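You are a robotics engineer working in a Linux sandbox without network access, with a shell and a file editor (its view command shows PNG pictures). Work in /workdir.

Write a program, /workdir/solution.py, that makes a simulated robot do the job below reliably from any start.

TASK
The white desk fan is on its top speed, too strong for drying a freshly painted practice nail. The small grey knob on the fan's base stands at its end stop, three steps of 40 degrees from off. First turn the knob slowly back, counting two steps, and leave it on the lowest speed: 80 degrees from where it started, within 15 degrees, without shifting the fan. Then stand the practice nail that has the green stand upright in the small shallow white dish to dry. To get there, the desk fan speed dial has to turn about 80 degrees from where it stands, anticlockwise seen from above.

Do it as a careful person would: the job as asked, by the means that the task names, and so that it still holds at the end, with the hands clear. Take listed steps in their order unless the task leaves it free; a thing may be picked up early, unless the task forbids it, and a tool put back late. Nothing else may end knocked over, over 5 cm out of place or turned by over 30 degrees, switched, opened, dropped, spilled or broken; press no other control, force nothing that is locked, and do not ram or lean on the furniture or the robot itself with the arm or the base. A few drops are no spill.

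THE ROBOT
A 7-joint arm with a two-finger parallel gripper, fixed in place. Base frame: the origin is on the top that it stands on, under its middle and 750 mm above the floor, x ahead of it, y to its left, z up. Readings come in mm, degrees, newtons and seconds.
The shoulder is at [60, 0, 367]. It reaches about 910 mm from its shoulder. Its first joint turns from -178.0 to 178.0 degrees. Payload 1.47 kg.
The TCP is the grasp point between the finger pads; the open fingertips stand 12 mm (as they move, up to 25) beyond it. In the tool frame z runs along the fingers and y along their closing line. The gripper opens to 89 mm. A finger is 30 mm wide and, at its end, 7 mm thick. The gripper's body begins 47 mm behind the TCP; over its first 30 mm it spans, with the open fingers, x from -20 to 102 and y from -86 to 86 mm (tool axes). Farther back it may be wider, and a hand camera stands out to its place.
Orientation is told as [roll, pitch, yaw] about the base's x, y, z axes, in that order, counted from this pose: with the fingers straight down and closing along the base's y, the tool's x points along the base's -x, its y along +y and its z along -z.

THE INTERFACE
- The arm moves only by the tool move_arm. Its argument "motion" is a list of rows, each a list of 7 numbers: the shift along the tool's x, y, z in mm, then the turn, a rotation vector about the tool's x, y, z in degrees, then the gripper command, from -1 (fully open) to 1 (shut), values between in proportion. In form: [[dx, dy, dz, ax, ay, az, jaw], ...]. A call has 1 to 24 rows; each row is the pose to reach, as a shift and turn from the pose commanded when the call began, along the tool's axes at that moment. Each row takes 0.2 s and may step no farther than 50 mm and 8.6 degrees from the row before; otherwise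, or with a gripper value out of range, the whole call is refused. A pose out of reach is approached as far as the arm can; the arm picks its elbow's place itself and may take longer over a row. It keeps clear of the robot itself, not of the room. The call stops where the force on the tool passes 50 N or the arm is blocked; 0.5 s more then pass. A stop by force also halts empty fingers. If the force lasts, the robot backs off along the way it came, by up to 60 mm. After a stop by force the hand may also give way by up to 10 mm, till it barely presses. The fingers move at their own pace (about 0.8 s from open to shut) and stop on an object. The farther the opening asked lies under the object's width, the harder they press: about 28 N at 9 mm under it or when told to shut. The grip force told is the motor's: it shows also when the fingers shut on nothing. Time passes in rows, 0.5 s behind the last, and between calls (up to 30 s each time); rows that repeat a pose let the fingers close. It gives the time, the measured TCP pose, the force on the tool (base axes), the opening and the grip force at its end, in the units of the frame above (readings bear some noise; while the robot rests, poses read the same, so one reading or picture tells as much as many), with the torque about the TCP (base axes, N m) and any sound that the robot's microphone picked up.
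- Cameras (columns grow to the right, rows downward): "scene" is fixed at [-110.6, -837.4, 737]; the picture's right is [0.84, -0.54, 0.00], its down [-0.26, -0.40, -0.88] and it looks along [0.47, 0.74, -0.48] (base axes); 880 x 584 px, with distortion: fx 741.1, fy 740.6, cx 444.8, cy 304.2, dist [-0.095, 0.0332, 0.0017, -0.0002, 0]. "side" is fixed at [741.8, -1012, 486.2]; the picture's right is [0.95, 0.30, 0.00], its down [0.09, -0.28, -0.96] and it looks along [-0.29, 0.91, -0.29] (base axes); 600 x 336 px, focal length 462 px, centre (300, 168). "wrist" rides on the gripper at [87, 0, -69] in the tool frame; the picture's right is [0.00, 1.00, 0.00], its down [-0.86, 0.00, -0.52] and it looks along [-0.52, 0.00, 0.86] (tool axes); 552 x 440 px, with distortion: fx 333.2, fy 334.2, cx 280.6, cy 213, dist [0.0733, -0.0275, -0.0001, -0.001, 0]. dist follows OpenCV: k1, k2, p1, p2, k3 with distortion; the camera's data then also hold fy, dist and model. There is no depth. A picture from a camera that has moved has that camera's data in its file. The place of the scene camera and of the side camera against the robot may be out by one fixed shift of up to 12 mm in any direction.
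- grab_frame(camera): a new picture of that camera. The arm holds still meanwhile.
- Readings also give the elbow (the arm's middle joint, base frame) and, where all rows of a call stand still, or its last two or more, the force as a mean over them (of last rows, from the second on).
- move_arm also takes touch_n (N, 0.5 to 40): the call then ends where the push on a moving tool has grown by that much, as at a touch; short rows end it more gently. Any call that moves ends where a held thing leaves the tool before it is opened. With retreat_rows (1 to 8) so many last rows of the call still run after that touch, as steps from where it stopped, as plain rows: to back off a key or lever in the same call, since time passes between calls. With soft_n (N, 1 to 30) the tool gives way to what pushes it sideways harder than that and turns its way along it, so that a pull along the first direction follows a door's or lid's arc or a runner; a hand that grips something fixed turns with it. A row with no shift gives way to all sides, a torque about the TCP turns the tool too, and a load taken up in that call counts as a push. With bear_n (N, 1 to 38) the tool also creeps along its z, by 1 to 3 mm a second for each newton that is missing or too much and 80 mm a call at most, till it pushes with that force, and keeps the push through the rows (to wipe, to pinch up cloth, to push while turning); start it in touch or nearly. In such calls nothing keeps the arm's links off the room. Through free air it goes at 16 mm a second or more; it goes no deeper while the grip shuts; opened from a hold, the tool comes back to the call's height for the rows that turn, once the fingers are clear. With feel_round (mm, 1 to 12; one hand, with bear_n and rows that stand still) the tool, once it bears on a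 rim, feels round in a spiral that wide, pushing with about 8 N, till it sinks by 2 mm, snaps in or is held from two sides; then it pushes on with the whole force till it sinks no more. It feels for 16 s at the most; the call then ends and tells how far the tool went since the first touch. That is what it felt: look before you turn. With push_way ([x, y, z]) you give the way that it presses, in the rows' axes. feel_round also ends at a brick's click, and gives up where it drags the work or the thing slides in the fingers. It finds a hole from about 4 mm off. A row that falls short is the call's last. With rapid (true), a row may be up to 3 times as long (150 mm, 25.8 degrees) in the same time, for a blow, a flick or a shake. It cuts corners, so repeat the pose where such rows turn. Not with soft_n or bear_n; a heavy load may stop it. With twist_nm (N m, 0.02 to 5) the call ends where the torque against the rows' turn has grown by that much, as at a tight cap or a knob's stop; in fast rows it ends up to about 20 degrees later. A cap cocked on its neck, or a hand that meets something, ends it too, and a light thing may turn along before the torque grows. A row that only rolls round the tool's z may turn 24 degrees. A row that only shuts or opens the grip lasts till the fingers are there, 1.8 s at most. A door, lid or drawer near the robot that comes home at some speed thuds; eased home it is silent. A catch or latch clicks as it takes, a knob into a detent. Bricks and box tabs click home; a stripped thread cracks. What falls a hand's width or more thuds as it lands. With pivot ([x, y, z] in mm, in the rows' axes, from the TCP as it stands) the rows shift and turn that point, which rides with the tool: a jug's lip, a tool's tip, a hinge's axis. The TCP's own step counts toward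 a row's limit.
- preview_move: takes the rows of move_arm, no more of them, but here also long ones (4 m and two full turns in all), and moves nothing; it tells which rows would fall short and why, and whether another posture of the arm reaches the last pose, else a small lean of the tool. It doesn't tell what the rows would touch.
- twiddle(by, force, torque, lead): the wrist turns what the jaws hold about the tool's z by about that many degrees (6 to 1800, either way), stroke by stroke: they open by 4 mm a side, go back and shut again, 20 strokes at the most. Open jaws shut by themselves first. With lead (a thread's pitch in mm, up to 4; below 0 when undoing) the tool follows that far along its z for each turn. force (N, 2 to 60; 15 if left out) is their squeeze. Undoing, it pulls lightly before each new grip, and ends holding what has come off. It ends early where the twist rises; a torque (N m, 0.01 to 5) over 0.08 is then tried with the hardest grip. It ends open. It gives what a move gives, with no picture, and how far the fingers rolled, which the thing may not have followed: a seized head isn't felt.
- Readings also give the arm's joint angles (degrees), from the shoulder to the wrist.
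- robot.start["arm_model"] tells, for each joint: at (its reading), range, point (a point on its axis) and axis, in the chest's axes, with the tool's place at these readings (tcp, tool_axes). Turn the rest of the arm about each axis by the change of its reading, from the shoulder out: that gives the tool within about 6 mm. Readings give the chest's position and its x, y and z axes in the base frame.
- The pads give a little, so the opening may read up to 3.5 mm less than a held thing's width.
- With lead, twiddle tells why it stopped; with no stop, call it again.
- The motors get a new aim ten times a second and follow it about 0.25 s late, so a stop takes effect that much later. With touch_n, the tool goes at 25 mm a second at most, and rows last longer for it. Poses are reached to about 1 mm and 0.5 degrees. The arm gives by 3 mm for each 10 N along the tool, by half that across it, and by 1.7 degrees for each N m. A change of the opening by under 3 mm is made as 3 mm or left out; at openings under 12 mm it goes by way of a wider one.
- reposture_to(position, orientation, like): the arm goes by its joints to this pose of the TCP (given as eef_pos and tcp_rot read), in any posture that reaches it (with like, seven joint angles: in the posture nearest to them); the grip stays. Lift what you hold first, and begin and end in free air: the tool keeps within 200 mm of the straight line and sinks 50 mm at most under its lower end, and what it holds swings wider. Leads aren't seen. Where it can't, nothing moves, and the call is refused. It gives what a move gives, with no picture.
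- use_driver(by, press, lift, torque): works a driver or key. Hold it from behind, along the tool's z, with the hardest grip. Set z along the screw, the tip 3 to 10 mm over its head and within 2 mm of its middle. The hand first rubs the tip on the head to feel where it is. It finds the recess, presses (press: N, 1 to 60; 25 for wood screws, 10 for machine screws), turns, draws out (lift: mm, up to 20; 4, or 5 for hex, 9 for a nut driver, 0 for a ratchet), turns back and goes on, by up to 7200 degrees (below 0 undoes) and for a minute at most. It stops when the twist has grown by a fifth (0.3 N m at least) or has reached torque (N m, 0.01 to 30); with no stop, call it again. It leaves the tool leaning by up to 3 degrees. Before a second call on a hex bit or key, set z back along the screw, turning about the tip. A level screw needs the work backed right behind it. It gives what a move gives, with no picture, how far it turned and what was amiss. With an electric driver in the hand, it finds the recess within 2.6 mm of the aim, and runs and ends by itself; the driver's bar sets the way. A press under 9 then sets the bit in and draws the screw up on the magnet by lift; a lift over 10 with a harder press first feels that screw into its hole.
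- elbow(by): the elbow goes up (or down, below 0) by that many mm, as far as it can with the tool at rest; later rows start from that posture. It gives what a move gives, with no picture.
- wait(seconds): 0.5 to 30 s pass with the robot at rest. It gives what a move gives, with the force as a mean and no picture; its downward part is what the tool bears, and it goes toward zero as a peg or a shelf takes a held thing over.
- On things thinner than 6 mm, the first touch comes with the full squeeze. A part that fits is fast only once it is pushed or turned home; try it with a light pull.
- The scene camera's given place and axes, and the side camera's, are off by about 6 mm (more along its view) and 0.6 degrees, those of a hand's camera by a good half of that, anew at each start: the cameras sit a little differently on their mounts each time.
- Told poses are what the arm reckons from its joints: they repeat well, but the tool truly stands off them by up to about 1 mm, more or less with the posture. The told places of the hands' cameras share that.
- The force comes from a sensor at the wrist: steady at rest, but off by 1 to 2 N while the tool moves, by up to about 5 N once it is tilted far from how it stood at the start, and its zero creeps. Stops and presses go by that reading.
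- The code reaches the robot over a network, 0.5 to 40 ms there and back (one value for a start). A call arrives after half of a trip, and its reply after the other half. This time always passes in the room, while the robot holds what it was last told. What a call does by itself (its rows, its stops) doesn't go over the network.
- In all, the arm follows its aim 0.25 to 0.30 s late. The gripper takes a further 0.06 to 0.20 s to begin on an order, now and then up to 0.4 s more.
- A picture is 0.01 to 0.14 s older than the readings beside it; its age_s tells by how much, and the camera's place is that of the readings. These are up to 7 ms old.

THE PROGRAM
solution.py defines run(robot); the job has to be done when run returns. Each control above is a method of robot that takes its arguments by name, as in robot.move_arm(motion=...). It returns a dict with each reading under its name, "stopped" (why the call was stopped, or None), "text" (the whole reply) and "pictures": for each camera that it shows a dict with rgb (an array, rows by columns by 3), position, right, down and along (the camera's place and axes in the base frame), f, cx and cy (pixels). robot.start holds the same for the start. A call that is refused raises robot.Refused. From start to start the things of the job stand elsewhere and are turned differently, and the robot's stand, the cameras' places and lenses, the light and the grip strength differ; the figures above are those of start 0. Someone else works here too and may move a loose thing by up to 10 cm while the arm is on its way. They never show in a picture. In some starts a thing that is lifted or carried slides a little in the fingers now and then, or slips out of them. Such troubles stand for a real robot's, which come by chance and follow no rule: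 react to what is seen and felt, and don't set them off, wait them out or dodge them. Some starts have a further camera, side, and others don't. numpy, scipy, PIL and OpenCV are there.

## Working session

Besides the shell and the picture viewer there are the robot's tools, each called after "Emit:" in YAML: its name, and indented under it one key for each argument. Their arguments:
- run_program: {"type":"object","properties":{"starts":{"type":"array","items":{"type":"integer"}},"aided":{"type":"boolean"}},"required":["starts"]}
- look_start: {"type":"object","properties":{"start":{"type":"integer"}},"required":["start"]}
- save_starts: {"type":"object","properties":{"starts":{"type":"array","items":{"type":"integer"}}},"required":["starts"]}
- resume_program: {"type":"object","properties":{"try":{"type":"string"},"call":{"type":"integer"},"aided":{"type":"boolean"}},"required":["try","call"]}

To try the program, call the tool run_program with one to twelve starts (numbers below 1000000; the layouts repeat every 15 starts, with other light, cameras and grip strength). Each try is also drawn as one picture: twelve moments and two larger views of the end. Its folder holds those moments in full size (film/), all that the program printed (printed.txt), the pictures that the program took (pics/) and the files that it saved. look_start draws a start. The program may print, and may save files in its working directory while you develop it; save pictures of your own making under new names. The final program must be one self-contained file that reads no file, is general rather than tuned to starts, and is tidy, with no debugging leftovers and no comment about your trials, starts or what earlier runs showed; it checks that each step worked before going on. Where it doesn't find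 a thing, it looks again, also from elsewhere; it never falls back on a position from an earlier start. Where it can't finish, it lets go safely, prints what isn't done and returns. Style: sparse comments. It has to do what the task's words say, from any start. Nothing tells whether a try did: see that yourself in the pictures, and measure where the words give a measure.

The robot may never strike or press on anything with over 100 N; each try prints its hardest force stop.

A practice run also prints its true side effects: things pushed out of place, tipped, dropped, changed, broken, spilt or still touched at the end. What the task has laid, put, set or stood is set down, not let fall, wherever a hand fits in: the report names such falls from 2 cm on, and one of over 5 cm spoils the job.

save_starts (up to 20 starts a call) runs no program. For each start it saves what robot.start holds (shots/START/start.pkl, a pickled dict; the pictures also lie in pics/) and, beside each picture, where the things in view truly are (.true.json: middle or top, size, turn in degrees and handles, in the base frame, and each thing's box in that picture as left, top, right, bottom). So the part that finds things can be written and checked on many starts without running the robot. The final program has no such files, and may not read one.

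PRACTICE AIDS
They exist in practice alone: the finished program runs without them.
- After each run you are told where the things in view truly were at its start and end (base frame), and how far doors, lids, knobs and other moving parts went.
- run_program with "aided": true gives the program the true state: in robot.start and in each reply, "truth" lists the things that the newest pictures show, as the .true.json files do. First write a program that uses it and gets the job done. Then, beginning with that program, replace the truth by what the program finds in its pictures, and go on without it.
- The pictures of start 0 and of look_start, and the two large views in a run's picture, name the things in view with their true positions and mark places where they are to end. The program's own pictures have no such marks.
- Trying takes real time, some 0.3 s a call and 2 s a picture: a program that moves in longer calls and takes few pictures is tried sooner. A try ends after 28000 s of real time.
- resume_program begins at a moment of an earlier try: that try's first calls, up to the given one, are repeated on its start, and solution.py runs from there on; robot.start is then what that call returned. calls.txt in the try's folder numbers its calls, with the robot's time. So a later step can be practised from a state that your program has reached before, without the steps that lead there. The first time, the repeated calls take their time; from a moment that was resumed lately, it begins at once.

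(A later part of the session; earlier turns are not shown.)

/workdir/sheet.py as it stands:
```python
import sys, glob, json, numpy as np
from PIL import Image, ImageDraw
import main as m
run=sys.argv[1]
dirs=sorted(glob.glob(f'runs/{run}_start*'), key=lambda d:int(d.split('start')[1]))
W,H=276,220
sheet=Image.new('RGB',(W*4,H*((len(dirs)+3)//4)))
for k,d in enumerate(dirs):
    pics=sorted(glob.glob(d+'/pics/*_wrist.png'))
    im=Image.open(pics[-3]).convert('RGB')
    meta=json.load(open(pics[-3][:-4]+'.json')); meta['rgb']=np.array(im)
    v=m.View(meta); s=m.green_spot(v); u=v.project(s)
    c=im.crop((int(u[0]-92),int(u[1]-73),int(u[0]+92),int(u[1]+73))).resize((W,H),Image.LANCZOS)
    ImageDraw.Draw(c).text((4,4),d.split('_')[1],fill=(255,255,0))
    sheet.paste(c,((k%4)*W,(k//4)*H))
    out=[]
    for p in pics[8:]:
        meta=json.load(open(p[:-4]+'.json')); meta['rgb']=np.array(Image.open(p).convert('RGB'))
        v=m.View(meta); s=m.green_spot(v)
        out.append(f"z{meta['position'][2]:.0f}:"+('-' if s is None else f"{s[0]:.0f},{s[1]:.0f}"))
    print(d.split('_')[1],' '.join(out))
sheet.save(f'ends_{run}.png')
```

View /workdir/ends_027.png

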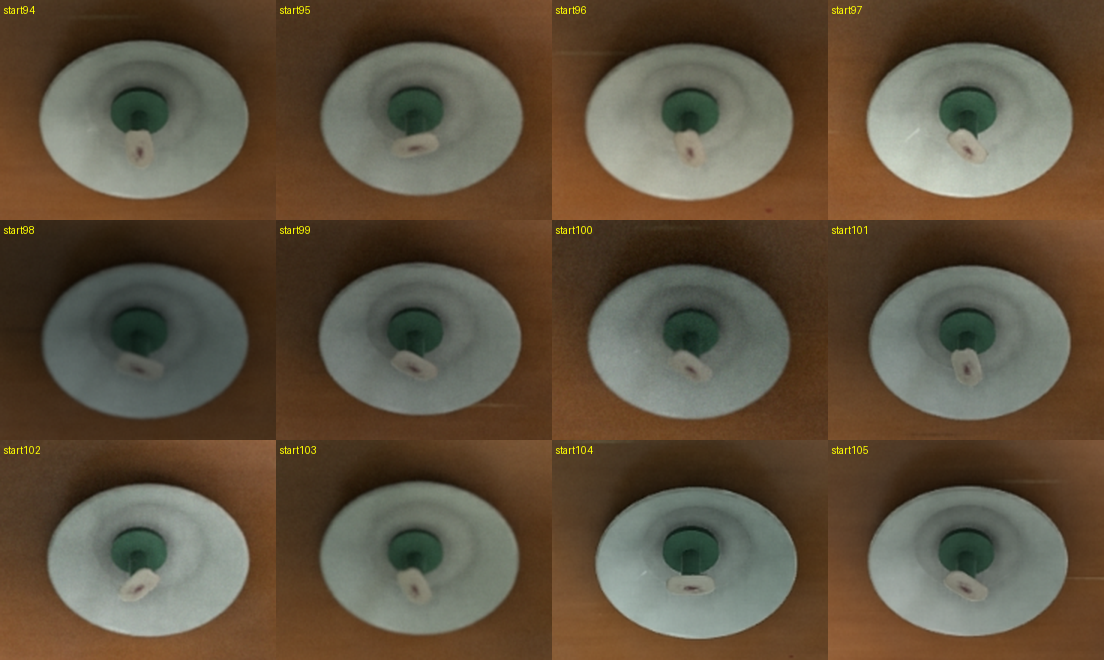

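Emit:
run_program:
  starts: [106,107,108,109,110,111,112,113,114,115,116,117]
  aided: false

```text
start 106: the program ran to its end; ended at 150 s after 101 calls; force stops 0; side effects: none; picture: runs/028_start106/film.png
truly, at the start (base frame, mm): desk fan speed dial middle [585.0, 303.0, 48.0], turned to 120.0 degrees (shut 0.0, open 120.0); practice nail on a green stand middle [357.0, 201.0, 16.0], turned 138.0 degrees; trinket dish middle [315.0, 88.0, 12.0], turned 177.0 degrees; kettle lid middle [315.0, 436.0, 215.0], turned to -0.0 degrees (shut 0.0, open 82.0); sixty second key middle [117.0, 395.0, 88.0], slid to -0.0 (shut 0.0, open 2.0); pink gel pot lid middle [237.0, 273.0, 19.0], turned 2.0 degrees; kettle middle [343.0, 435.0, 114.0], turned 0.0 degrees; blue gel pot lid middle [299.0, 265.0, 19.0], turned 14.0 degrees; red gel pot lid middle [175.0, 265.0, 19.0], turned -10.0 degrees; pink gel pot middle [237.0, 273.0, 11.0], turned 2.0 degrees; kettle switch middle [367.0, 338.0, 38.0], turned to 0.0 degrees (shut 0.0, open 14.0); blue gel pot middle [299.0, 265.0, 11.0], turned 14.0 degrees; red gel pot middle [175.0, 265.0, 11.0], turned -10.0 degrees; practice nail on a black stand middle [225.0, 182.0, 16.0], turned 90.0 degrees; practice nail on a white stand middle [170.0, 182.0, 16.0], turned 90.0 degrees; thirty second key middle [23.0, 395.0, 88.0], slid to -0.0 (shut 0.0, open 2.0)
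truly, at the end (base frame, mm): desk fan speed dial middle [585.0, 303.0, 48.0], turned to 39.7 degrees (shut 0.0, open 120.0); practice nail on a green stand middle [316.0, 87.0, 24.0], turned 156.0 degrees; trinket dish middle [315.0, 88.0, 12.0], turned 177.0 degrees; practice nail on a black stand middle [225.0, 182.0, 16.0], turned 90.0 degrees; blue gel pot lid middle [299.0, 265.0, 19.0], turned 14.0 degrees; blue gel pot middle [299.0, 265.0, 11.0], turned 14.0 degrees; practice nail on a white stand middle [170.0, 182.0, 16.0], turned 90.0 degrees; pink gel pot lid middle [237.0, 273.0, 19.0], turned 2.0 degrees; pink gel pot middle [237.0, 273.0, 11.0], turned 2.0 degrees; red gel pot lid middle [175.0, 265.0, 19.0], turned -10.0 degrees; red gel pot middle [175.0, 265.0, 11.0], turned -10.0 degrees; kettle switch middle [367.0, 338.0, 38.0], turned to 0.0 degrees (shut 0.0, open 14.0); blue case clasp button middle [94.0, 208.0, 8.0], slid to -0.0 (shut 0.0, open 2.0); large nail clipper middle [76.0, 190.0, 4.0], turned 93.0 degrees; manicure case middle [62.0, 206.0, 5.0], turned 93.0 degrees; kettle lid middle [315.0, 436.0, 215.0], turned to -0.0 degrees (shut 0.0, open 82.0)
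truly, parts that move: desk fan speed dial turns from 0 (shut) to 120 (open) degrees: 120 at the start, 39.6 to 120 on the way, 39.7 at the end; kettle lid turns from 0 (shut) to 82 (open) degrees: -0 at the start, -0 to -0 on the way, -0 at the end; sixty second key slides from 0 (shut) to 2 (open) mm: -0 at the start, -0 to -0 on the way, -0 at the end; kettle switch turns from 0 (shut) to 14 (open) degrees: 0 at the start, 0 to 0 on the way, 0 at the end; thirty second key slides from 0 (shut) to 2 (open) mm: -0 at the start, -0 to -0 on the way, -0 at the end; desk fan vanes turns from 0 (shut) to 180 (open) degrees: 49611 at the start, 49611 to 237884 on the way, 237884 at the end; blue case clasp button slides from 0 (shut) to 2 (open) mm: -0 at the start, -0 to -0 on the way, -0 at the end; blue set large clipper elastic slides from 0 (shut) to 6 (open) mm: 2.4 at the start, 2.4 to 2.4 on the way, 2.4 at the end
Looking for the nail again: the green stand is no longer where it was
Done: the fan is on its lowest speed and the green nail stands in the dish.

start 107: the program ran to its end; ended at 122 s after 81 calls; force stops 0; side effects: none; picture: runs/028_start107/film.png
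truly, at the start (base frame, mm): desk fan speed dial middle [685.0, 303.0, 48.0], turned to 120.0 degrees (shut 0.0, open 120.0); practice nail on a green stand middle [452.0, 185.0, 16.0], turned -139.0 degrees; trinket dish middle [706.0, -74.0, 12.0], turned 3.0 degrees; kettle lid middle [415.0, 436.0, 215.0], turned to -0.0 degrees (shut 0.0, open 82.0); blue gel pot lid middle [399.0, 265.0, 19.0], turned 14.0 degrees; pink gel pot lid middle [337.0, 273.0, 19.0], turned 2.0 degrees; blue gel pot middle [399.0, 265.0, 11.0], turned 14.0 degrees; practice nail on a black stand middle [325.0, 182.0, 16.0], turned 90.0 degrees; pink gel pot middle [337.0, 273.0, 11.0], turned 2.0 degrees; red gel pot lid middle [275.0, 265.0, 19.0], turned -10.0 degrees; kettle switch middle [467.0, 338.0, 38.0], turned to 0.0 degrees (shut 0.0, open 14.0); red gel pot middle [275.0, 265.0, 11.0], turned -10.0 degrees; practice nail on a white stand middle [270.0, 182.0, 16.0], turned 90.0 degrees; kettle middle [443.0, 435.0, 114.0], turned 0.0 degrees; sixty second key middle [217.0, 395.0, 88.0], slid to -0.0 (shut 0.0, open 2.0); blue case clasp button middle [194.0, 208.0, 8.0], slid to -0.0 (shut 0.0, open 2.0)
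truly, at the end (base frame, mm): desk fan speed dial middle [685.0, 303.0, 48.0], turned to 38.9 degrees (shut 0.0, open 120.0); practice nail on a green stand middle [711.0, -74.0, 24.0], turned -144.0 degrees; trinket dish middle [706.0, -74.0, 12.0], turned 3.0 degrees; desk fan vanes middle [701.0, 324.0, 266.0], turned to 237135.8 degrees (shut 0.0, open 180.0); desk fan middle [721.0, 361.0, 201.0], turned -30.0 degrees
truly, parts that move: desk fan speed dial turns from 0 (shut) to 120 (open) degrees: 120 at the start, 38.9 to 120 on the way, 38.9 at the end; kettle lid turns from 0 (shut) to 82 (open) degrees: -0 at the start, -0 to -0 on the way, -0 at the end; kettle switch turns from 0 (shut) to 14 (open) degrees: 0 at the start, 0 to 0 on the way, 0 at the end; sixty second key slides from 0 (shut) to 2 (open) mm: -0 at the start, -0 to -0 on the way, -0 at the end; blue case clasp button slides from 0 (shut) to 2 (open) mm: -0 at the start, -0 to -0 on the way, -0 at the end; blue set large clipper elastic slides from 0 (shut) to 6 (open) mm: 2.4 at the start, 2.4 to 2.4 on the way, 2.4 at the end; blue set large nail clipper lever turns from 0 (shut) to 174 (open) degrees: -0 at the start, -0 to -0 on the way, -0 at the end; desk fan vanes turns from 0 (shut) to 180 (open) degrees: 46744.5 at the start, 46744.5 to 237136 on the way, 237136 at the end
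Done: the fan is on its lowest speed and the green nail stands in the dish.

start 108: the program ran to its end; ended at 119 s after 80 calls; force stops 0; side effects: none; picture: runs/028_start108/film.png
truly, at the start (base frame, mm): desk fan speed dial middle [585.0, 303.0, 48.0], turned to 120.0 degrees (shut 0.0, open 120.0); practice nail on a green stand middle [248.0, 112.0, 16.0], turned 8.0 degrees; trinket dish middle [515.0, -47.0, 12.0], turned 170.0 degrees; kettle lid middle [315.0, 436.0, 215.0], turned to -0.0 degrees (shut 0.0, open 82.0); kettle middle [343.0, 435.0, 114.0], turned 0.0 degrees; desk fan vanes middle [601.0, 324.0, 266.0], turned to 26084.7 degrees (shut 0.0, open 180.0); kettle switch middle [367.0, 338.0, 38.0], turned to 0.0 degrees (shut 0.0, open 14.0); blue gel pot lid middle [299.0, 265.0, 19.0], turned 14.0 degrees; blue gel pot middle [299.0, 265.0, 11.0], turned 14.0 degrees; pink gel pot lid middle [237.0, 273.0, 19.0], turned 2.0 degrees; kettle base middle [312.0, 435.0, 12.0], turned 0.0 degrees; pink gel pot middle [237.0, 273.0, 11.0], turned 2.0 degrees; desk fan middle [621.0, 361.0, 201.0], turned -30.0 degrees; red gel pot lid middle [175.0, 265.0, 19.0], turned -10.0 degrees; kettle plug middle [270.0, 638.0, 180.0], turned 0.0 degrees; red gel pot middle [175.0, 265.0, 11.0], turned -10.0 degrees
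truly, at the end (base frame, mm): desk fan speed dial middle [585.0, 302.0, 48.0], turned to 40.0 degrees (shut 0.0, open 120.0); practice nail on a green stand middle [515.0, -49.0, 24.0], turned 3.0 degrees; trinket dish middle [515.0, -47.0, 12.0], turned 170.0 degrees; desk fan vanes middle [601.0, 324.0, 266.0], turned to 235415.5 degrees (shut 0.0, open 180.0); practice nail on a black stand middle [225.0, 182.0, 16.0], turned 90.0 degrees; blue gel pot lid middle [299.0, 265.0, 19.0], turned 14.0 degrees; blue gel pot middle [299.0, 265.0, 11.0], turned 14.0 degrees; desk fan middle [621.0, 361.0, 201.0], turned -30.0 degrees; kettle switch middle [367.0, 338.0, 38.0], turned to 0.0 degrees (shut 0.0, open 14.0)
truly, parts that move: desk fan speed dial turns from 0 (shut) to 120 (open) degrees: 120 at the start, 40 to 120 on the way, 40 at the end; kettle lid turns from 0 (shut) to 82 (open) degrees: -0 at the start, -0 to -0 on the way, -0 at the end; desk fan vanes turns from 0 (shut) to 180 (open) degrees: 26084.7 at the start, 26084.7 to 235416 on the way, 235416 at the end; kettle switch turns from 0 (shut) to 14 (open) degrees: 0 at the start, 0 to 0 on the way, 0 at the end; blue case clasp button slides from 0 (shut) to 2 (open) mm: -0 at the start, -0 to -0 on the way, -0 at the end; blue set large clipper elastic slides from 0 (shut) to 6 (open) mm: 2.4 at the start, 2.4 to 2.4 on the way, 2.4 at the end; blue set large nail clipper jaw turns from 0 (shut) to 2 (open) degrees: -0 at the start, -0 to -0 on the way, -0 at the end; blue set large nail clipper lever turns from 0 (shut) to 174 (open) degrees: -0 at the start, -0 to -0 on the way, -0 at the end
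Done: the fan is on its lowest speed and the green nail stands in the dish.

start 109: the program ran to its end; ended at 141 s after 97 calls; force stops 0; side effects: none; picture: runs/028_start109/film.png
truly, at the start (base frame, mm): desk fan speed dial middle [635.0, 303.0, 48.0], turned to 120.0 degrees (shut 0.0, open 120.0); practice nail on a green stand middle [347.0, 165.0, 16.0], turned 93.0 degrees; trinket dish middle [391.0, -16.0, 12.0], turned -40.0 degrees; kettle lid middle [365.0, 436.0, 215.0], turned to -0.0 degrees (shut 0.0, open 82.0); sixty second key middle [167.0, 395.0, 88.0], slid to -0.0 (shut 0.0, open 2.0); pink gel pot lid middle [287.0, 273.0, 19.0], turned 2.0 degrees; red gel pot lid middle [225.0, 265.0, 19.0], turned -10.0 degrees; pink gel pot middle [287.0, 273.0, 11.0], turned 2.0 degrees; blue gel pot lid middle [349.0, 265.0, 19.0], turned 14.0 degrees; kettle middle [393.0, 435.0, 114.0], turned 0.0 degrees; red gel pot middle [225.0, 265.0, 11.0], turned -10.0 degrees; blue gel pot middle [349.0, 265.0, 11.0], turned 14.0 degrees; kettle switch middle [417.0, 338.0, 38.0], turned to 0.0 degrees (shut 0.0, open 14.0); thirty second key middle [73.0, 395.0, 88.0], slid to -0.0 (shut 0.0, open 2.0); practice nail on a black stand middle [275.0, 182.0, 16.0], turned 90.0 degrees; practice nail on a white stand middle [220.0, 182.0, 16.0], turned 90.0 degrees
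truly, at the end (base frame, mm): desk fan speed dial middle [635.0, 302.0, 48.0], turned to 40.2 degrees (shut 0.0, open 120.0); practice nail on a green stand middle [393.0, -16.0, 24.0], turned 95.0 degrees; trinket dish middle [391.0, -16.0, 12.0], turned -40.0 degrees; practice nail on a black stand middle [275.0, 182.0, 16.0], turned 90.0 degrees; practice nail on a white stand middle [220.0, 182.0, 16.0], turned 90.0 degrees; blue gel pot lid middle [349.0, 265.0, 19.0], turned 14.0 degrees; blue gel pot middle [349.0, 265.0, 11.0], turned 14.0 degrees; pink gel pot lid middle [287.0, 273.0, 19.0], turned 2.0 degrees; pink gel pot middle [287.0, 273.0, 11.0], turned 2.0 degrees; red gel pot lid middle [225.0, 265.0, 19.0], turned -10.0 degrees; red gel pot middle [225.0, 265.0, 11.0], turned -10.0 degrees; blue case clasp button middle [144.0, 208.0, 8.0], slid to -0.0 (shut 0.0, open 2.0); kettle switch middle [417.0, 338.0, 38.0], turned to 0.0 degrees (shut 0.0, open 14.0); blue set large clipper elastic middle [126.0, 192.0, 6.0], slid to 2.4 (shut 0.0, open 6.0); large nail clipper middle [126.0, 190.0, 4.0], turned 93.0 degrees; blue set large nail clipper jaw middle [126.0, 196.0, 6.0], turned to -0.0 degrees (shut 0.0, open 2.0)
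truly, parts that move: desk fan speed dial turns from 0 (shut) to 120 (open) degrees: 120 at the start, 40.1 to 120 on the way, 40.2 at the end; kettle lid turns from 0 (shut) to 82 (open) degrees: -0 at the start, -0 to -0 on the way, -0 at the end; sixty second key slides from 0 (shut) to 2 (open) mm: -0 at the start, -0 to -0 on the way, -0 at the end; kettle switch turns from 0 (shut) to 14 (open) degrees: 0 at the start, 0 to 0 on the way, 0 at the end; thirty second key slides from 0 (shut) to 2 (open) mm: -0 at the start, -0 to -0 on the way, -0 at the end; blue case clasp button slides from 0 (shut) to 2 (open) mm: -0 at the start, -0 to -0 on the way, -0 at the end; blue set large nail clipper lever turns from 0 (shut) to 174 (open) degrees: -0 at the start, -0 to -0 on the way, -0 at the end; blue set large clipper elastic slides from 0 (shut) to 6 (open) mm: 2.4 at the start, 2.4 to 2.4 on the way, 2.4 at the end
Looking for the nail again: the green stand is no longer where it was
Done: the fan is on its lowest speed and the green nail stands in the dish.

start 110: the program ran to its end; ended at 123 s after 81 calls; force stops 0; side effects: none; picture: runs/028_start110/film.png
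truly, at the start (base frame, mm): desk fan speed dial middle [585.0, 303.0, 48.0], turned to 120.0 degrees (shut 0.0, open 120.0); practice nail on a green stand middle [310.0, 165.0, 16.0], turned -163.0 degrees; trinket dish middle [624.0, 2.0, 12.0], turned 106.0 degrees; desk fan vanes middle [601.0, 324.0, 266.0], turned to 26126.9 degrees (shut 0.0, open 180.0); desk fan middle [621.0, 361.0, 201.0], turned -30.0 degrees; kettle switch middle [367.0, 338.0, 38.0], turned to 0.0 degrees (shut 0.0, open 14.0); blue gel pot lid middle [299.0, 265.0, 19.0], turned 14.0 degrees; blue gel pot middle [299.0, 265.0, 11.0], turned 14.0 degrees; practice nail on a black stand middle [225.0, 182.0, 16.0], turned 90.0 degrees; pink gel pot lid middle [237.0, 273.0, 19.0], turned 2.0 degrees; kettle lid middle [315.0, 436.0, 215.0], turned to -0.0 degrees (shut 0.0, open 82.0); pink gel pot middle [237.0, 273.0, 11.0], turned 2.0 degrees; kettle middle [343.0, 435.0, 114.0], turned 0.0 degrees; practice nail on a white stand middle [170.0, 182.0, 16.0], turned 90.0 degrees; red gel pot lid middle [175.0, 265.0, 19.0], turned -10.0 degrees; red gel pot middle [175.0, 265.0, 11.0], turned -10.0 degrees
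truly, at the end (base frame, mm): desk fan speed dial middle [585.0, 303.0, 48.0], turned to 39.4 degrees (shut 0.0, open 120.0); practice nail on a green stand middle [626.0, 2.0, 24.0], turned -163.0 degrees; trinket dish middle [624.0, 2.0, 12.0], turned 106.0 degrees; desk fan vanes middle [601.0, 324.0, 266.0], turned to 234458.0 degrees (shut 0.0, open 180.0); desk fan middle [621.0, 361.0, 201.0], turned -30.0 degrees
truly, parts that move: desk fan speed dial turns from 0 (shut) to 120 (open) degrees: 120 at the start, 39.4 to 120 on the way, 39.4 at the end; desk fan vanes turns from 0 (shut) to 180 (open) degrees: 26126.9 at the start, 26126.9 to 234458 on the way, 234458 at the end; kettle switch turns from 0 (shut) to 14 (open) degrees: 0 at the start, 0 to 0 on the way, 0 at the end; kettle lid turns from 0 (shut) to 82 (open) degrees: -0 at the start, -0 to -0 on the way, -0 at the end; blue case clasp button slides from 0 (shut) to 2 (open) mm: -0 at the start, -0 to -0 on the way, -0 at the end; blue set large clipper elastic slides from 0 (shut) to 6 (open) mm: 2.4 at the start, 2.4 to 2.4 on the way, 2.4 at the end; blue set large nail clipper jaw turns from 0 (shut) to 2 (open) degrees: -0 at the start, -0 to -0 on the way, -0 at the end; blue set large nail clipper lever turns from 0 (shut) to 174 (open) degrees: -0 at the start, -0 to -0 on the way, -0 at the end
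Done: the fan is on its lowest speed and the green nail stands in the dish.

start 111: the program ran to its end; ended at 113 s after 78 calls; force stops 0; side effects: none; picture: runs/028_start111/film.png
truly, at the start (base frame, mm): desk fan speed dial middle [635.0, 303.0, 48.0], turned to 120.0 degrees (shut 0.0, open 120.0); practice nail on a green stand middle [399.0, 191.0, 16.0], turned 99.0 degrees; trinket dish middle [313.0, 35.0, 12.0], turned -71.0 degrees
truly, at the end (base frame, mm): desk fan speed dial middle [635.0, 303.0, 48.0], turned to 39.7 degrees (shut 0.0, open 120.0); practice nail on a green stand middle [314.0, 34.0, 24.0], turned 104.0 degrees; trinket dish middle [313.0, 35.0, 12.0], turned -71.0 degrees; practice nail on a black stand middle [275.0, 182.0, 16.0], turned 90.0 degrees; practice nail on a white stand middle [220.0, 182.0, 16.0], turned 90.0 degrees; blue gel pot lid middle [349.0, 265.0, 19.0], turned 14.0 degrees; blue gel pot middle [349.0, 265.0, 11.0], turned 14.0 degrees; pink gel pot lid middle [287.0, 273.0, 19.0], turned 2.0 degrees; pink gel pot middle [287.0, 273.0, 11.0], turned 2.0 degrees; red gel pot lid middle [225.0, 265.0, 19.0], turned -10.0 degrees; red gel pot middle [225.0, 265.0, 11.0], turned -10.0 degrees; blue set large clipper elastic middle [126.0, 192.0, 6.0], slid to 2.4 (shut 0.0, open 6.0); large nail clipper middle [126.0, 190.0, 4.0], turned 93.0 degrees; blue set large nail clipper jaw middle [126.0, 196.0, 6.0], turned to -0.0 degrees (shut 0.0, open 2.0); blue set large nail clipper lever middle [126.0, 197.0, 7.0], turned to -0.0 degrees (shut 0.0, open 174.0); blue set spare elastic middle [112.0, 192.0, 3.0], slid to -0.0 (shut 0.0, open 6.0)
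truly, parts that move: desk fan speed dial turns from 0 (shut) to 120 (open) degrees: 120 at the start, 39.7 to 120 on the way, 39.7 at the end; desk fan vanes turns from 0 (shut) to 180 (open) degrees: 34223 at the start, 34223 to 214982 on the way, 214982 at the end; kettle switch turns from 0 (shut) to 14 (open) degrees: 0 at the start, 0 to 0 on the way, 0 at the end; kettle lid turns from 0 (shut) to 82 (open) degrees: -0 at the start, -0 to -0 on the way, -0 at the end; blue case clasp button slides from 0 (shut) to 2 (open) mm: -0 at the start, -0 to -0 on the way, -0 at the end; blue set large clipper elastic slides from 0 (shut) to 6 (open) mm: 2.4 at the start, 2.4 to 2.4 on the way, 2.4 at the end; blue set large nail clipper lever turns from 0 (shut) to 174 (open) degrees: -0 at the start, -0 to -0 on the way, -0 at the end; blue set large nail clipper jaw turns from 0 (shut) to 2 (open) degrees: -0 at the start, -0 to -0 on the way, -0 at the end
Done: the fan is on its lowest speed and the green nail stands in the dish.

start 112: the program ran to its end; ended at 120 s after 80 calls; force stops 0; side effects: none; picture: runs/028_start112/film.png
truly, at the start (base frame, mm): desk fan speed dial middle [685.0, 303.0, 48.0], turned to 120.0 degrees (shut 0.0, open 120.0); practice nail on a green stand middle [370.0, 105.0, 16.0], turned 125.0 degrees; trinket dish middle [301.0, -23.0, 12.0], turned -99.0 degrees; sixty second key middle [217.0, 395.0, 88.0], slid to -0.0 (shut 0.0, open 2.0); kettle lid middle [415.0, 436.0, 215.0], turned to -0.0 degrees (shut 0.0, open 82.0); thirty second key middle [123.0, 395.0, 88.0], slid to -0.0 (shut 0.0, open 2.0); nail lamp middle [170.0, 425.0, 44.0], turned 0.0 degrees; nail lamp plug middle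 [299.0, 638.0, 180.0], turned 0.0 degrees; kettle middle [443.0, 435.0, 114.0], turned 0.0 degrees; red gel pot lid middle [275.0, 265.0, 19.0], turned -10.0 degrees; kettle plug middle [370.0, 638.0, 180.0], turned 0.0 degrees; pink gel pot lid middle [337.0, 273.0, 19.0], turned 2.0 degrees; red gel pot middle [275.0, 265.0, 11.0], turned -10.0 degrees; pink gel pot middle [337.0, 273.0, 11.0], turned 2.0 degrees; nail lamp cord middle [229.0, 585.0, 31.0]; kettle base middle [412.0, 435.0, 12.0], turned 0.0 degrees
truly, at the end (base frame, mm): desk fan speed dial middle [685.0, 303.0, 48.0], turned to 39.6 degrees (shut 0.0, open 120.0); practice nail on a green stand middle [301.0, -23.0, 24.0], turned 119.0 degrees; trinket dish middle [301.0, -23.0, 12.0], turned -99.0 degrees; practice nail on a black stand middle [325.0, 182.0, 16.0], turned 90.0 degrees; practice nail on a white stand middle [270.0, 182.0, 16.0], turned 90.0 degrees; blue set large clipper elastic middle [176.0, 192.0, 6.0], slid to 2.4 (shut 0.0, open 6.0); blue set large nail clipper jaw middle [176.0, 196.0, 6.0], turned to -0.0 degrees (shut 0.0, open 2.0); blue set large nail clipper lever middle [176.0, 197.0, 7.0], turned to -0.0 degrees (shut 0.0, open 174.0); blue case clasp button middle [194.0, 208.0, 8.0], slid to -0.0 (shut 0.0, open 2.0); manicure case middle [162.0, 206.0, 5.0], turned 93.0 degrees; red gel pot lid middle [275.0, 265.0, 19.0], turned -10.0 degrees; red gel pot middle [275.0, 265.0, 11.0], turned -10.0 degrees; pink gel pot lid middle [337.0, 273.0, 19.0], turned 2.0 degrees; blue gel pot lid middle [399.0, 265.0, 19.0], turned 14.0 degrees; pink gel pot middle [337.0, 273.0, 11.0], turned 2.0 degrees; blue gel pot middle [399.0, 265.0, 11.0], turned 14.0 degrees
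truly, parts that move: desk fan speed dial turns from 0 (shut) to 120 (open) degrees: 120 at the start, 39.6 to 120 on the way, 39.6 at the end; sixty second key slides from 0 (shut) to 2 (open) mm: -0 at the start, -0 to -0 on the way, -0 at the end; kettle lid turns from 0 (shut) to 82 (open) degrees: -0 at the start, -0 to -0 on the way, -0 at the end; thirty second key slides from 0 (shut) to 2 (open) mm: -0 at the start, -0 to -0 on the way, -0 at the end; blue case clasp button slides from 0 (shut) to 2 (open) mm: -0 at the start, -0 to -0 on the way, -0 at the end; blue set large nail clipper post turns from 0 (shut) to 180 (open) degrees: 0 at the start, 0 to 0 on the way, 0 at the end; desk fan vanes turns from 0 (shut) to 180 (open) degrees: 52308.8 at the start, 52308.8 to 238510 on the way, 238510 at the end; kettle switch turns from 0 (shut) to 14 (open) degrees: 0 at the start, 0 to 0 on the way, 0 at the end
Done: the fan is on its lowest speed and the green nail stands in the dish.

start 113: the program ran to its end; ended at 122 s after 80 calls; force stops 0; side effects: none; picture: runs/028_start113/film.png
truly, at the start (base frame, mm): desk fan speed dial middle [635.0, 303.0, 48.0], turned to 120.0 degrees (shut 0.0, open 120.0); practice nail on a green stand middle [376.0, 162.0, 16.0], turned -35.0 degrees; trinket dish middle [554.0, 114.0, 12.0], turned 76.0 degrees; kettle lid middle [368.0, 439.0, 215.0], turned to -0.0 degrees (shut 0.0, open 82.0); kettle middle [396.0, 439.0, 114.0], turned 0.0 degrees; sixty second key middle [167.0, 395.0, 88.0], slid to -0.0 (shut 0.0, open 2.0); kettle plug middle [320.0, 638.0, 180.0], turned 0.0 degrees; nail lamp plug middle [249.0, 638.0, 180.0], turned 0.0 degrees; kettle base middle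 [362.0, 435.0, 12.0], turned 0.0 degrees; kettle switch middle [420.0, 342.0, 38.0], turned to 0.0 degrees (shut 0.0, open 14.0); pink gel pot lid middle [287.0, 273.0, 19.0], turned 2.0 degrees; nail lamp middle [120.0, 425.0, 44.0], turned 0.0 degrees; blue gel pot lid middle [349.0, 265.0, 19.0], turned 14.0 degrees; pink gel pot middle [287.0, 273.0, 11.0], turned 2.0 degrees; kettle cord middle [364.0, 588.0, 34.0]; red gel pot lid middle [225.0, 265.0, 19.0], turned -10.0 degrees
truly, at the end (base frame, mm): desk fan speed dial middle [635.0, 303.0, 48.0], turned to 39.9 degrees (shut 0.0, open 120.0); practice nail on a green stand middle [555.0, 115.0, 24.0], turned -23.0 degrees; trinket dish middle [554.0, 114.0, 12.0], turned 76.0 degrees; desk fan vanes middle [651.0, 324.0, 266.0], turned to 243187.6 degrees (shut 0.0, open 180.0); desk fan middle [671.0, 361.0, 201.0], turned -30.0 degrees; blue gel pot lid middle [349.0, 265.0, 19.0], turned 14.0 degrees; kettle switch middle [420.0, 342.0, 38.0], turned to 0.0 degrees (shut 0.0, open 14.0); blue gel pot middle [349.0, 265.0, 11.0], turned 14.0 degrees; practice nail on a black stand middle [275.0, 182.0, 16.0], turned 90.0 degrees; pink gel pot lid middle [287.0, 273.0, 19.0], turned 2.0 degrees; pink gel pot middle [287.0, 273.0, 11.0], turned 2.0 degrees; kettle middle [396.0, 439.0, 114.0], turned 0.0 degrees; practice nail on a white stand middle [220.0, 182.0, 16.0], turned 90.0 degrees; kettle lid middle [368.0, 439.0, 215.0], turned to -0.0 degrees (shut 0.0, open 82.0); red gel pot lid middle [225.0, 265.0, 19.0], turned -10.0 degrees; red gel pot middle [225.0, 265.0, 11.0], turned -10.0 degrees
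truly, parts that move: desk fan speed dial turns from 0 (shut) to 120 (open) degrees: 120 at the start, 39.8 to 120 on the way, 39.9 at the end; kettle lid turns from 0 (shut) to 82 (open) degrees: -0 at the start, -0 to -0 on the way, -0 at the end; sixty second key slides from 0 (shut) to 2 (open) mm: -0 at the start, -0 to -0 on the way, -0 at the end; kettle switch turns from 0 (shut) to 14 (open) degrees: 0 at the start, 0 to 0 on the way, 0 at the end; thirty second key slides from 0 (shut) to 2 (open) mm: -0 at the start, -0 to -0 on the way, -0 at the end; desk fan vanes turns from 0 (shut) to 180 (open) degrees: 53657.6 at the start, 53657.6 to 243188 on the way, 243188 at the end; blue case clasp button slides from 0 (shut) to 2 (open) mm: -0 at the start, -0 to -0 on the way, -0 at the end; blue set large clipper elastic slides from 0 (shut) to 6 (open) mm: 2.4 at the start, 2.4 to 2.4 on the way, 2.4 at the end
Done: the fan is on its lowest speed and the green nail stands in the dish.

start 114: the program ran to its end; ended at 141 s after 97 calls; force stops 0; side effects: none; picture: runs/028_start114/film.png
truly, at the start (base frame, mm): desk fan speed dial middle [685.0, 303.0, 48.0], turned to 120.0 degrees (shut 0.0, open 120.0); practice nail on a green stand middle [405.0, 82.0, 16.0], turned -41.0 degrees; trinket dish middle [619.0, 77.0, 12.0], turned 55.0 degrees; kettle lid middle [415.0, 436.0, 215.0], turned to -0.0 degrees (shut 0.0, open 82.0); pink gel pot lid middle [337.0, 273.0, 19.0], turned 2.0 degrees; red gel pot lid middle [275.0, 265.0, 19.0], turned -10.0 degrees; practice nail on a black stand middle [325.0, 182.0, 16.0], turned 90.0 degrees; blue gel pot lid middle [399.0, 265.0, 19.0], turned 14.0 degrees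; sixty second key middle [217.0, 395.0, 88.0], slid to -0.0 (shut 0.0, open 2.0); pink gel pot middle [337.0, 273.0, 11.0], turned 2.0 degrees; practice nail on a white stand middle [270.0, 182.0, 16.0], turned 90.0 degrees; red gel pot middle [275.0, 265.0, 11.0], turned -10.0 degrees; blue gel pot middle [399.0, 265.0, 11.0], turned 14.0 degrees; blue set large nail clipper lever middle [176.0, 197.0, 7.0], turned to -0.0 degrees (shut 0.0, open 174.0); kettle switch middle [467.0, 338.0, 38.0], turned to 0.0 degrees (shut 0.0, open 14.0); blue set large clipper elastic middle [176.0, 192.0, 6.0], slid to 2.4 (shut 0.0, open 6.0)
truly, at the end (base frame, mm): desk fan speed dial middle [685.0, 303.0, 48.0], turned to 39.6 degrees (shut 0.0, open 120.0); practice nail on a green stand middle [622.0, 76.0, 24.0], turned -18.0 degrees; trinket dish middle [619.0, 77.0, 12.0], turned 55.0 degrees; desk fan vanes middle [701.0, 324.0, 266.0], turned to 242252.7 degrees (shut 0.0, open 180.0); desk fan middle [721.0, 361.0, 201.0], turned -30.0 degrees; blue gel pot lid middle [399.0, 265.0, 19.0], turned 14.0 degrees; kettle switch middle [467.0, 338.0, 38.0], turned to 0.0 degrees (shut 0.0, open 14.0); blue gel pot middle [399.0, 265.0, 11.0], turned 14.0 degrees; practice nail on a black stand middle [325.0, 182.0, 16.0], turned 90.0 degrees; pink gel pot lid middle [337.0, 273.0, 19.0], turned 2.0 degrees; pink gel pot middle [337.0, 273.0, 11.0], turned 2.0 degrees; practice nail on a white stand middle [270.0, 182.0, 16.0], turned 90.0 degrees; kettle middle [443.0, 435.0, 114.0], turned 0.0 degrees; red gel pot lid middle [275.0, 265.0, 19.0], turned -10.0 degrees; kettle lid middle [415.0, 436.0, 215.0], turned to -0.0 degrees (shut 0.0, open 82.0); red gel pot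 middle [275.0, 265.0, 11.0], turned -10.0 degrees
truly, parts that move: desk fan speed dial turns from 0 (shut) to 120 (open) degrees: 120 at the start, 39.6 to 120 on the way, 39.6 at the end; kettle lid turns from 0 (shut) to 82 (open) degrees: -0 at the start, -0 to -0 on the way, -0 at the end; sixty second key slides from 0 (shut) to 2 (open) mm: -0 at the start, -0 to -0 on the way, -0 at the end; blue set large nail clipper lever turns from 0 (shut) to 174 (open) degrees: -0 at the start, -0 to -0 on the way, -0 at the end; kettle switch turns from 0 (shut) to 14 (open) degrees: 0 at the start, 0 to 0 on the way, 0 at the end; blue set large clipper elastic slides from 0 (shut) to 6 (open) mm: 2.4 at the start, 2.4 to 2.4 on the way, 2.4 at the end; blue set large nail clipper jaw turns from 0 (shut) to 2 (open) degrees: -0 at the start, -0 to -0 on the way, -0 at the end; blue set spare elastic slides from 0 (shut) to 6 (open) mm: -0 at the start, -0 to -0 on the way, -0 at the end
Looking for the nail again: the green stand is no longer where it was
Done: the fan is on its lowest speed and the green nail stands in the dish.

start 115: the program ran to its end; ended at 120 s after 80 calls; force stops 0; side effects: none; picture: runs/028_start115/film.png
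truly, at the start (base frame, mm): desk fan speed dial middle [635.0, 303.0, 48.0], turned to 120.0 degrees (shut 0.0, open 120.0); practice nail on a green stand middle [384.0, 136.0, 16.0], turned 143.0 degrees; trinket dish middle [399.0, -7.0, 12.0], turned 12.0 degrees; kettle lid middle [365.0, 436.0, 215.0], turned to -0.0 degrees (shut 0.0, open 82.0); kettle plug middle [320.0, 638.0, 180.0], turned 0.0 degrees; nail lamp plug middle [249.0, 638.0, 180.0], turned 0.0 degrees; kettle middle [393.0, 435.0, 114.0], turned 0.0 degrees; sixty second key middle [167.0, 395.0, 88.0], slid to -0.0 (shut 0.0, open 2.0); kettle base middle [362.0, 435.0, 12.0], turned 0.0 degrees; kettle switch middle [417.0, 338.0, 38.0], turned to 0.0 degrees (shut 0.0, open 14.0); nail lamp middle [120.0, 425.0, 44.0], turned 0.0 degrees; kettle cord middle [364.0, 588.0, 34.0]; thirty second key middle [73.0, 395.0, 88.0], slid to -0.0 (shut 0.0, open 2.0); pink gel pot lid middle [287.0, 273.0, 19.0], turned 2.0 degrees; blue gel pot lid middle [349.0, 265.0, 19.0], turned 14.0 degrees; nail lamp cord middle [179.0, 585.0, 31.0]
truly, at the end (base frame, mm): desk fan speed dial middle [635.0, 303.0, 48.0], turned to 39.7 degrees (shut 0.0, open 120.0); practice nail on a green stand middle [400.0, -7.0, 24.0], turned 134.0 degrees; trinket dish middle [399.0, -7.0, 12.0], turned 12.0 degrees; practice nail on a black stand middle [275.0, 182.0, 16.0], turned 90.0 degrees; practice nail on a white stand middle [220.0, 182.0, 16.0], turned 90.0 degrees; blue gel pot lid middle [349.0, 265.0, 19.0], turned 14.0 degrees; blue gel pot middle [349.0, 265.0, 11.0], turned 14.0 degrees; pink gel pot lid middle [287.0, 273.0, 19.0], turned 2.0 degrees; pink gel pot middle [287.0, 273.0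, 11.0], turned 2.0 degrees; red gel pot lid middle [225.0, 265.0, 19.0], turned -10.0 degrees; red gel pot middle [225.0, 265.0, 11.0], turned -10.0 degrees; kettle switch middle [417.0, 338.0, 38.0], turned to 0.0 degrees (shut 0.0, open 14.0); blue case clasp button middle [144.0, 208.0, 8.0], slid to -0.0 (shut 0.0, open 2.0); blue set large clipper elastic middle [126.0, 192.0, 6.0], slid to 2.4 (shut 0.0, open 6.0); large nail clipper middle [126.0, 190.0, 4.0], turned 93.0 degrees; blue set large nail clipper jaw middle [126.0, 196.0, 6.0], turned to -0.0 degrees (shut 0.0, open 2.0)
truly, parts that move: desk fan speed dial turns from 0 (shut) to 120 (open) degrees: 120 at the start, 39.7 to 120 on the way, 39.7 at the end; kettle lid turns from 0 (shut) to 82 (open) degrees: -0 at the start, -0 to -0 on the way, -0 at the end; sixty second key slides from 0 (shut) to 2 (open) mm: -0 at the start, -0 to -0 on the way, -0 at the end; kettle switch turns from 0 (shut) to 14 (open) degrees: 0 at the start, 0 to 0 on the way, 0 at the end; thirty second key slides from 0 (shut) to 2 (open) mm: -0 at the start, -0 to -0 on the way, -0 at the end; desk fan vanes turns from 0 (shut) to 180 (open) degrees: 51381.4 at the start, 51381.4 to 237976 on the way, 237976 at the end; blue case clasp button slides from 0 (shut) to 2 (open) mm: -0 at the start, -0 to -0 on the way, -0 at the end; blue set large clipper elastic slides from 0 (shut) to 6 (open) mm: 2.4 at the start, 2.4 to 2.4 on the way, 2.4 at the end
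Done: the fan is on its lowest speed and the green nail stands in the dish.

start 116: the program ran to its end; ended at 115 s after 78 calls; force stops 0; side effects: none; picture: runs/028_start116/film.png
truly, at the start (base frame, mm): desk fan speed dial middle [635.0, 303.0, 48.0], turned to 120.0 degrees (shut 0.0, open 120.0); practice nail on a green stand middle [450.0, 181.0, 16.0], turned -78.0 degrees; trinket dish middle [595.0, 23.0, 12.0], turned 119.0 degrees
truly, at the end (base frame, mm): desk fan speed dial middle [635.0, 303.0, 48.0], turned to 39.6 degrees (shut 0.0, open 120.0); practice nail on a green stand middle [598.0, 23.0, 24.0], turned -76.0 degrees; trinket dish middle [595.0, 23.0, 12.0], turned 119.0 degrees; desk fan vanes middle [651.0, 324.0, 266.0], turned to 208749.7 degrees (shut 0.0, open 180.0); desk fan middle [671.0, 361.0, 201.0], turned -30.0 degrees; blue gel pot lid middle [349.0, 265.0, 19.0], turned 14.0 degrees; blue gel pot middle [349.0, 265.0, 11.0], turned 14.0 degrees; kettle switch middle [417.0, 338.0, 38.0], turned to 0.0 degrees (shut 0.0, open 14.0); practice nail on a black stand middle [275.0, 182.0, 16.0], turned 90.0 degrees; pink gel pot lid middle [287.0, 273.0, 19.0], turned 2.0 degrees; pink gel pot middle [287.0, 273.0, 11.0], turned 2.0 degrees
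truly, parts that move: desk fan speed dial turns from 0 (shut) to 120 (open) degrees: 120 at the start, 39.6 to 120 on the way, 39.6 at the end; desk fan vanes turns from 0 (shut) to 180 (open) degrees: 36246.8 at the start, 36246.8 to 208750 on the way, 208750 at the end; kettle switch turns from 0 (shut) to 14 (open) degrees: 0 at the start, 0 to 0 on the way, 0 at the end; kettle lid turns from 0 (shut) to 82 (open) degrees: -0 at the start, -0 to -0 on the way, -0 at the end; blue case clasp button slides from 0 (shut) to 2 (open) mm: -0 at the start, -0 to -0 on the way, -0 at the end; blue set large clipper elastic slides from 0 (shut) to 6 (open) mm: 2.4 at the start, 2.4 to 2.4 on the way, 2.4 at the end
Done: the fan is on its lowest speed and the green nail stands in the dish.

start 117: the program ran to its end; ended at 142 s after 98 calls; force stops 0; side effects: none; picture: runs/028_start117/film.png
truly, at the start (base frame, mm): desk fan speed dial middle [635.0, 303.0, 48.0], turned to 120.0 degrees (shut 0.0, open 120.0); practice nail on a green stand middle [357.0, 183.0, 16.0], turned 44.0 degrees; trinket dish middle [676.0, 12.0, 12.0], turned 38.0 degrees; kettle lid middle [365.0, 436.0, 215.0], turned to -0.0 degrees (shut 0.0, open 82.0); desk fan vanes middle [651.0, 324.0, 266.0], turned to 26295.6 degrees (shut 0.0, open 180.0); kettle switch middle [417.0, 338.0, 38.0], turned to 0.0 degrees (shut 0.0, open 14.0); kettle middle [393.0, 435.0, 114.0], turned 0.0 degrees; blue gel pot lid middle [349.0, 265.0, 19.0], turned 14.0 degrees; desk fan middle [671.0, 361.0, 201.0], turned -30.0 degrees; blue gel pot middle [349.0, 265.0, 11.0], turned 14.0 degrees; pink gel pot lid middle [287.0, 273.0, 19.0], turned 2.0 degrees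; pink gel pot middle [287.0, 273.0, 11.0], turned 2.0 degrees; kettle base middle [362.0, 435.0, 12.0], turned 0.0 degrees; practice nail on a black stand middle [275.0, 182.0, 16.0], turned 90.0 degrees; red gel pot lid middle [225.0, 265.0, 19.0], turned -10.0 degrees; red gel pot middle [225.0, 265.0, 11.0], turned -10.0 degrees
truly, at the end (base frame, mm): desk fan speed dial middle [635.0, 303.0, 48.0], turned to 39.7 degrees (shut 0.0, open 120.0); practice nail on a green stand middle [679.0, 12.0, 24.0], turned 42.0 degrees; trinket dish middle [676.0, 12.0, 12.0], turned 38.0 degrees; desk fan vanes middle [651.0, 324.0, 266.0], turned to 236616.7 degrees (shut 0.0, open 180.0); desk fan middle [671.0, 361.0, 201.0], turned -30.0 degrees
truly, parts that move: desk fan speed dial turns from 0 (shut) to 120 (open) degrees: 120 at the start, 39.6 to 120 on the way, 39.7 at the end; kettle lid turns from 0 (shut) to 82 (open) degrees: -0 at the start, -0 to -0 on the way, -0 at the end; desk fan vanes turns from 0 (shut) to 180 (open) degrees: 26295.6 at the start, 26295.6 to 236617 on the way, 236617 at the end; kettle switch turns from 0 (shut) to 14 (open) degrees: 0 at the start, 0 to 0 on the way, 0 at the end; blue case clasp button slides from 0 (shut) to 2 (open) mm: -0 at the start, -0 to -0 on the way, -0 at the end; blue set large clipper elastic slides from 0 (shut) to 6 (open) mm: 2.4 at the start, 2.4 to 2.4 on the way, 2.4 at the end; blue set large nail clipper lever turns from 0 (shut) to 174 (open) degrees: -0 at the start, -0 to -0 on the way, -0 at the end; blue set large nail clipper jaw turns from 0 (shut) to 2 (open) degrees: -0 at the start, -0 to -0 on the way, -0 at the end
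Looking for the nail again: the green stand is no longer where it was
Done: the fan is on its lowest speed and the green nail stands in the dish.
```

```bash
cd /workdir && python3 sheet.py 028 && cmp main.py solution.py && cmp solution.py runs/028_start117/solution.py && cmp solution.py runs/027_start94/solution.py && echo "unchanged" && grep -nE "open\(|truth|pickle|json|imwrite|\.save\(|import os|import sys" solution.py; python3 -m pyflakes solution.py 2>&1 | head
```

```text
start106 z410:359,194 z225:358,194 z225:354,195 z225:357,194 z157:357,195 z96:397,280 z225:406,278 z225:407,278 z225:404,279 z225:407,278 z156:406,278 z95:407,279 z131:308,113 z225:316,88 z225:315,85 z224:315,83
start107 z410:455,178 z224:454,180 z224:451,181 z225:456,180 z156:454,181 z96:454,182 z131:715,-43 z225:713,-72 z225:711,-74 z225:714,-74
start108 z410:247,114 z225:248,113 z225:249,109 z225:249,109 z155:248,111 z96:249,115 z132:520,-9 z225:516,-40 z225:517,-46 z224:515,-47
start109 z410:349,157 z225:348,158 z225:343,159 z225:348,159 z157:327,113 z225:324,110 z225:323,109 z225:320,110 z225:323,110 z157:323,110 z94:323,111 z131:395,15 z225:393,-16 z225:391,-17 z225:394,-18
start110 z410:315,161 z225:313,161 z225:311,161 z225:313,161 z156:312,162 z96:312,165 z131:628,36 z225:629,6 z225:630,3 z225:631,2
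start111 z410:399,188 z225:400,190 z225:401,187 z224:400,184 z156:400,186 z95:401,192 z131:312,71 z225:316,40 z225:316,33 z225:315,30
start112 z410:373,92 z225:372,94 z225:369,95 z225:372,93 z157:372,95 z95:372,97 z131:306,1 z225:303,-27 z225:302,-29 z225:303,-31
start113 z410:379,158 z225:376,159 z225:373,159 z224:376,158 z156:375,159 z96:375,159 z131:548,145 z226:555,119 z225:554,116 z225:554,115
start114 z410:405,76 z224:404,78 z225:403,78 z225:404,75 z156:417,155 z225:418,156 z225:418,154 z225:417,153 z225:418,151 z156:417,152 z96:417,156 z131:617,108 z225:621,79 z225:623,76 z225:621,73
start115 z410:384,133 z225:383,135 z225:381,134 z225:382,133 z157:382,135 z95:382,137 z131:398,32 z225:398,-0 z226:399,-4 z225:397,-6
start116 z411:453,175 z225:453,176 z225:451,176 z225:454,175 z157:453,175 z95:454,178 z131:601,54 z225:601,26 z224:602,23 z225:601,21
start117 z410:362,174 z225:359,173 z225:355,175 z225:360,175 z156:343,117 z225:340,116 z225:339,114 z225:335,116 z225:339,116 z156:338,117 z96:337,116 z131:680,36 z224:681,10 z225:679,9 z224:683,9
unchanged
python3.13: No module named pyflakes
```

View /workdir/ends_028.png

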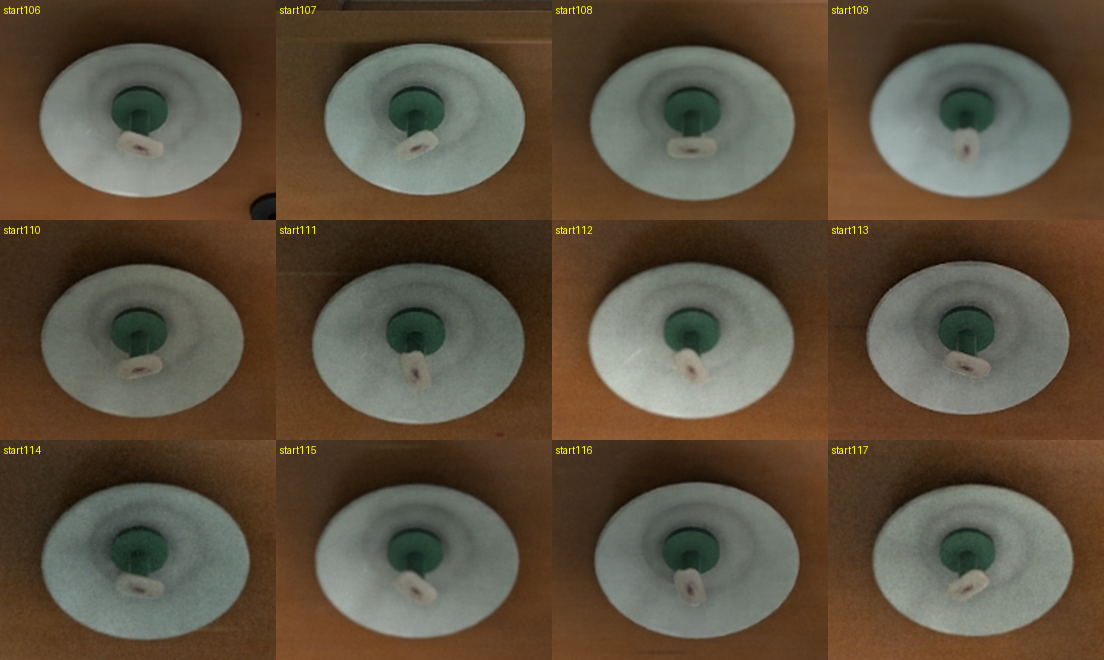

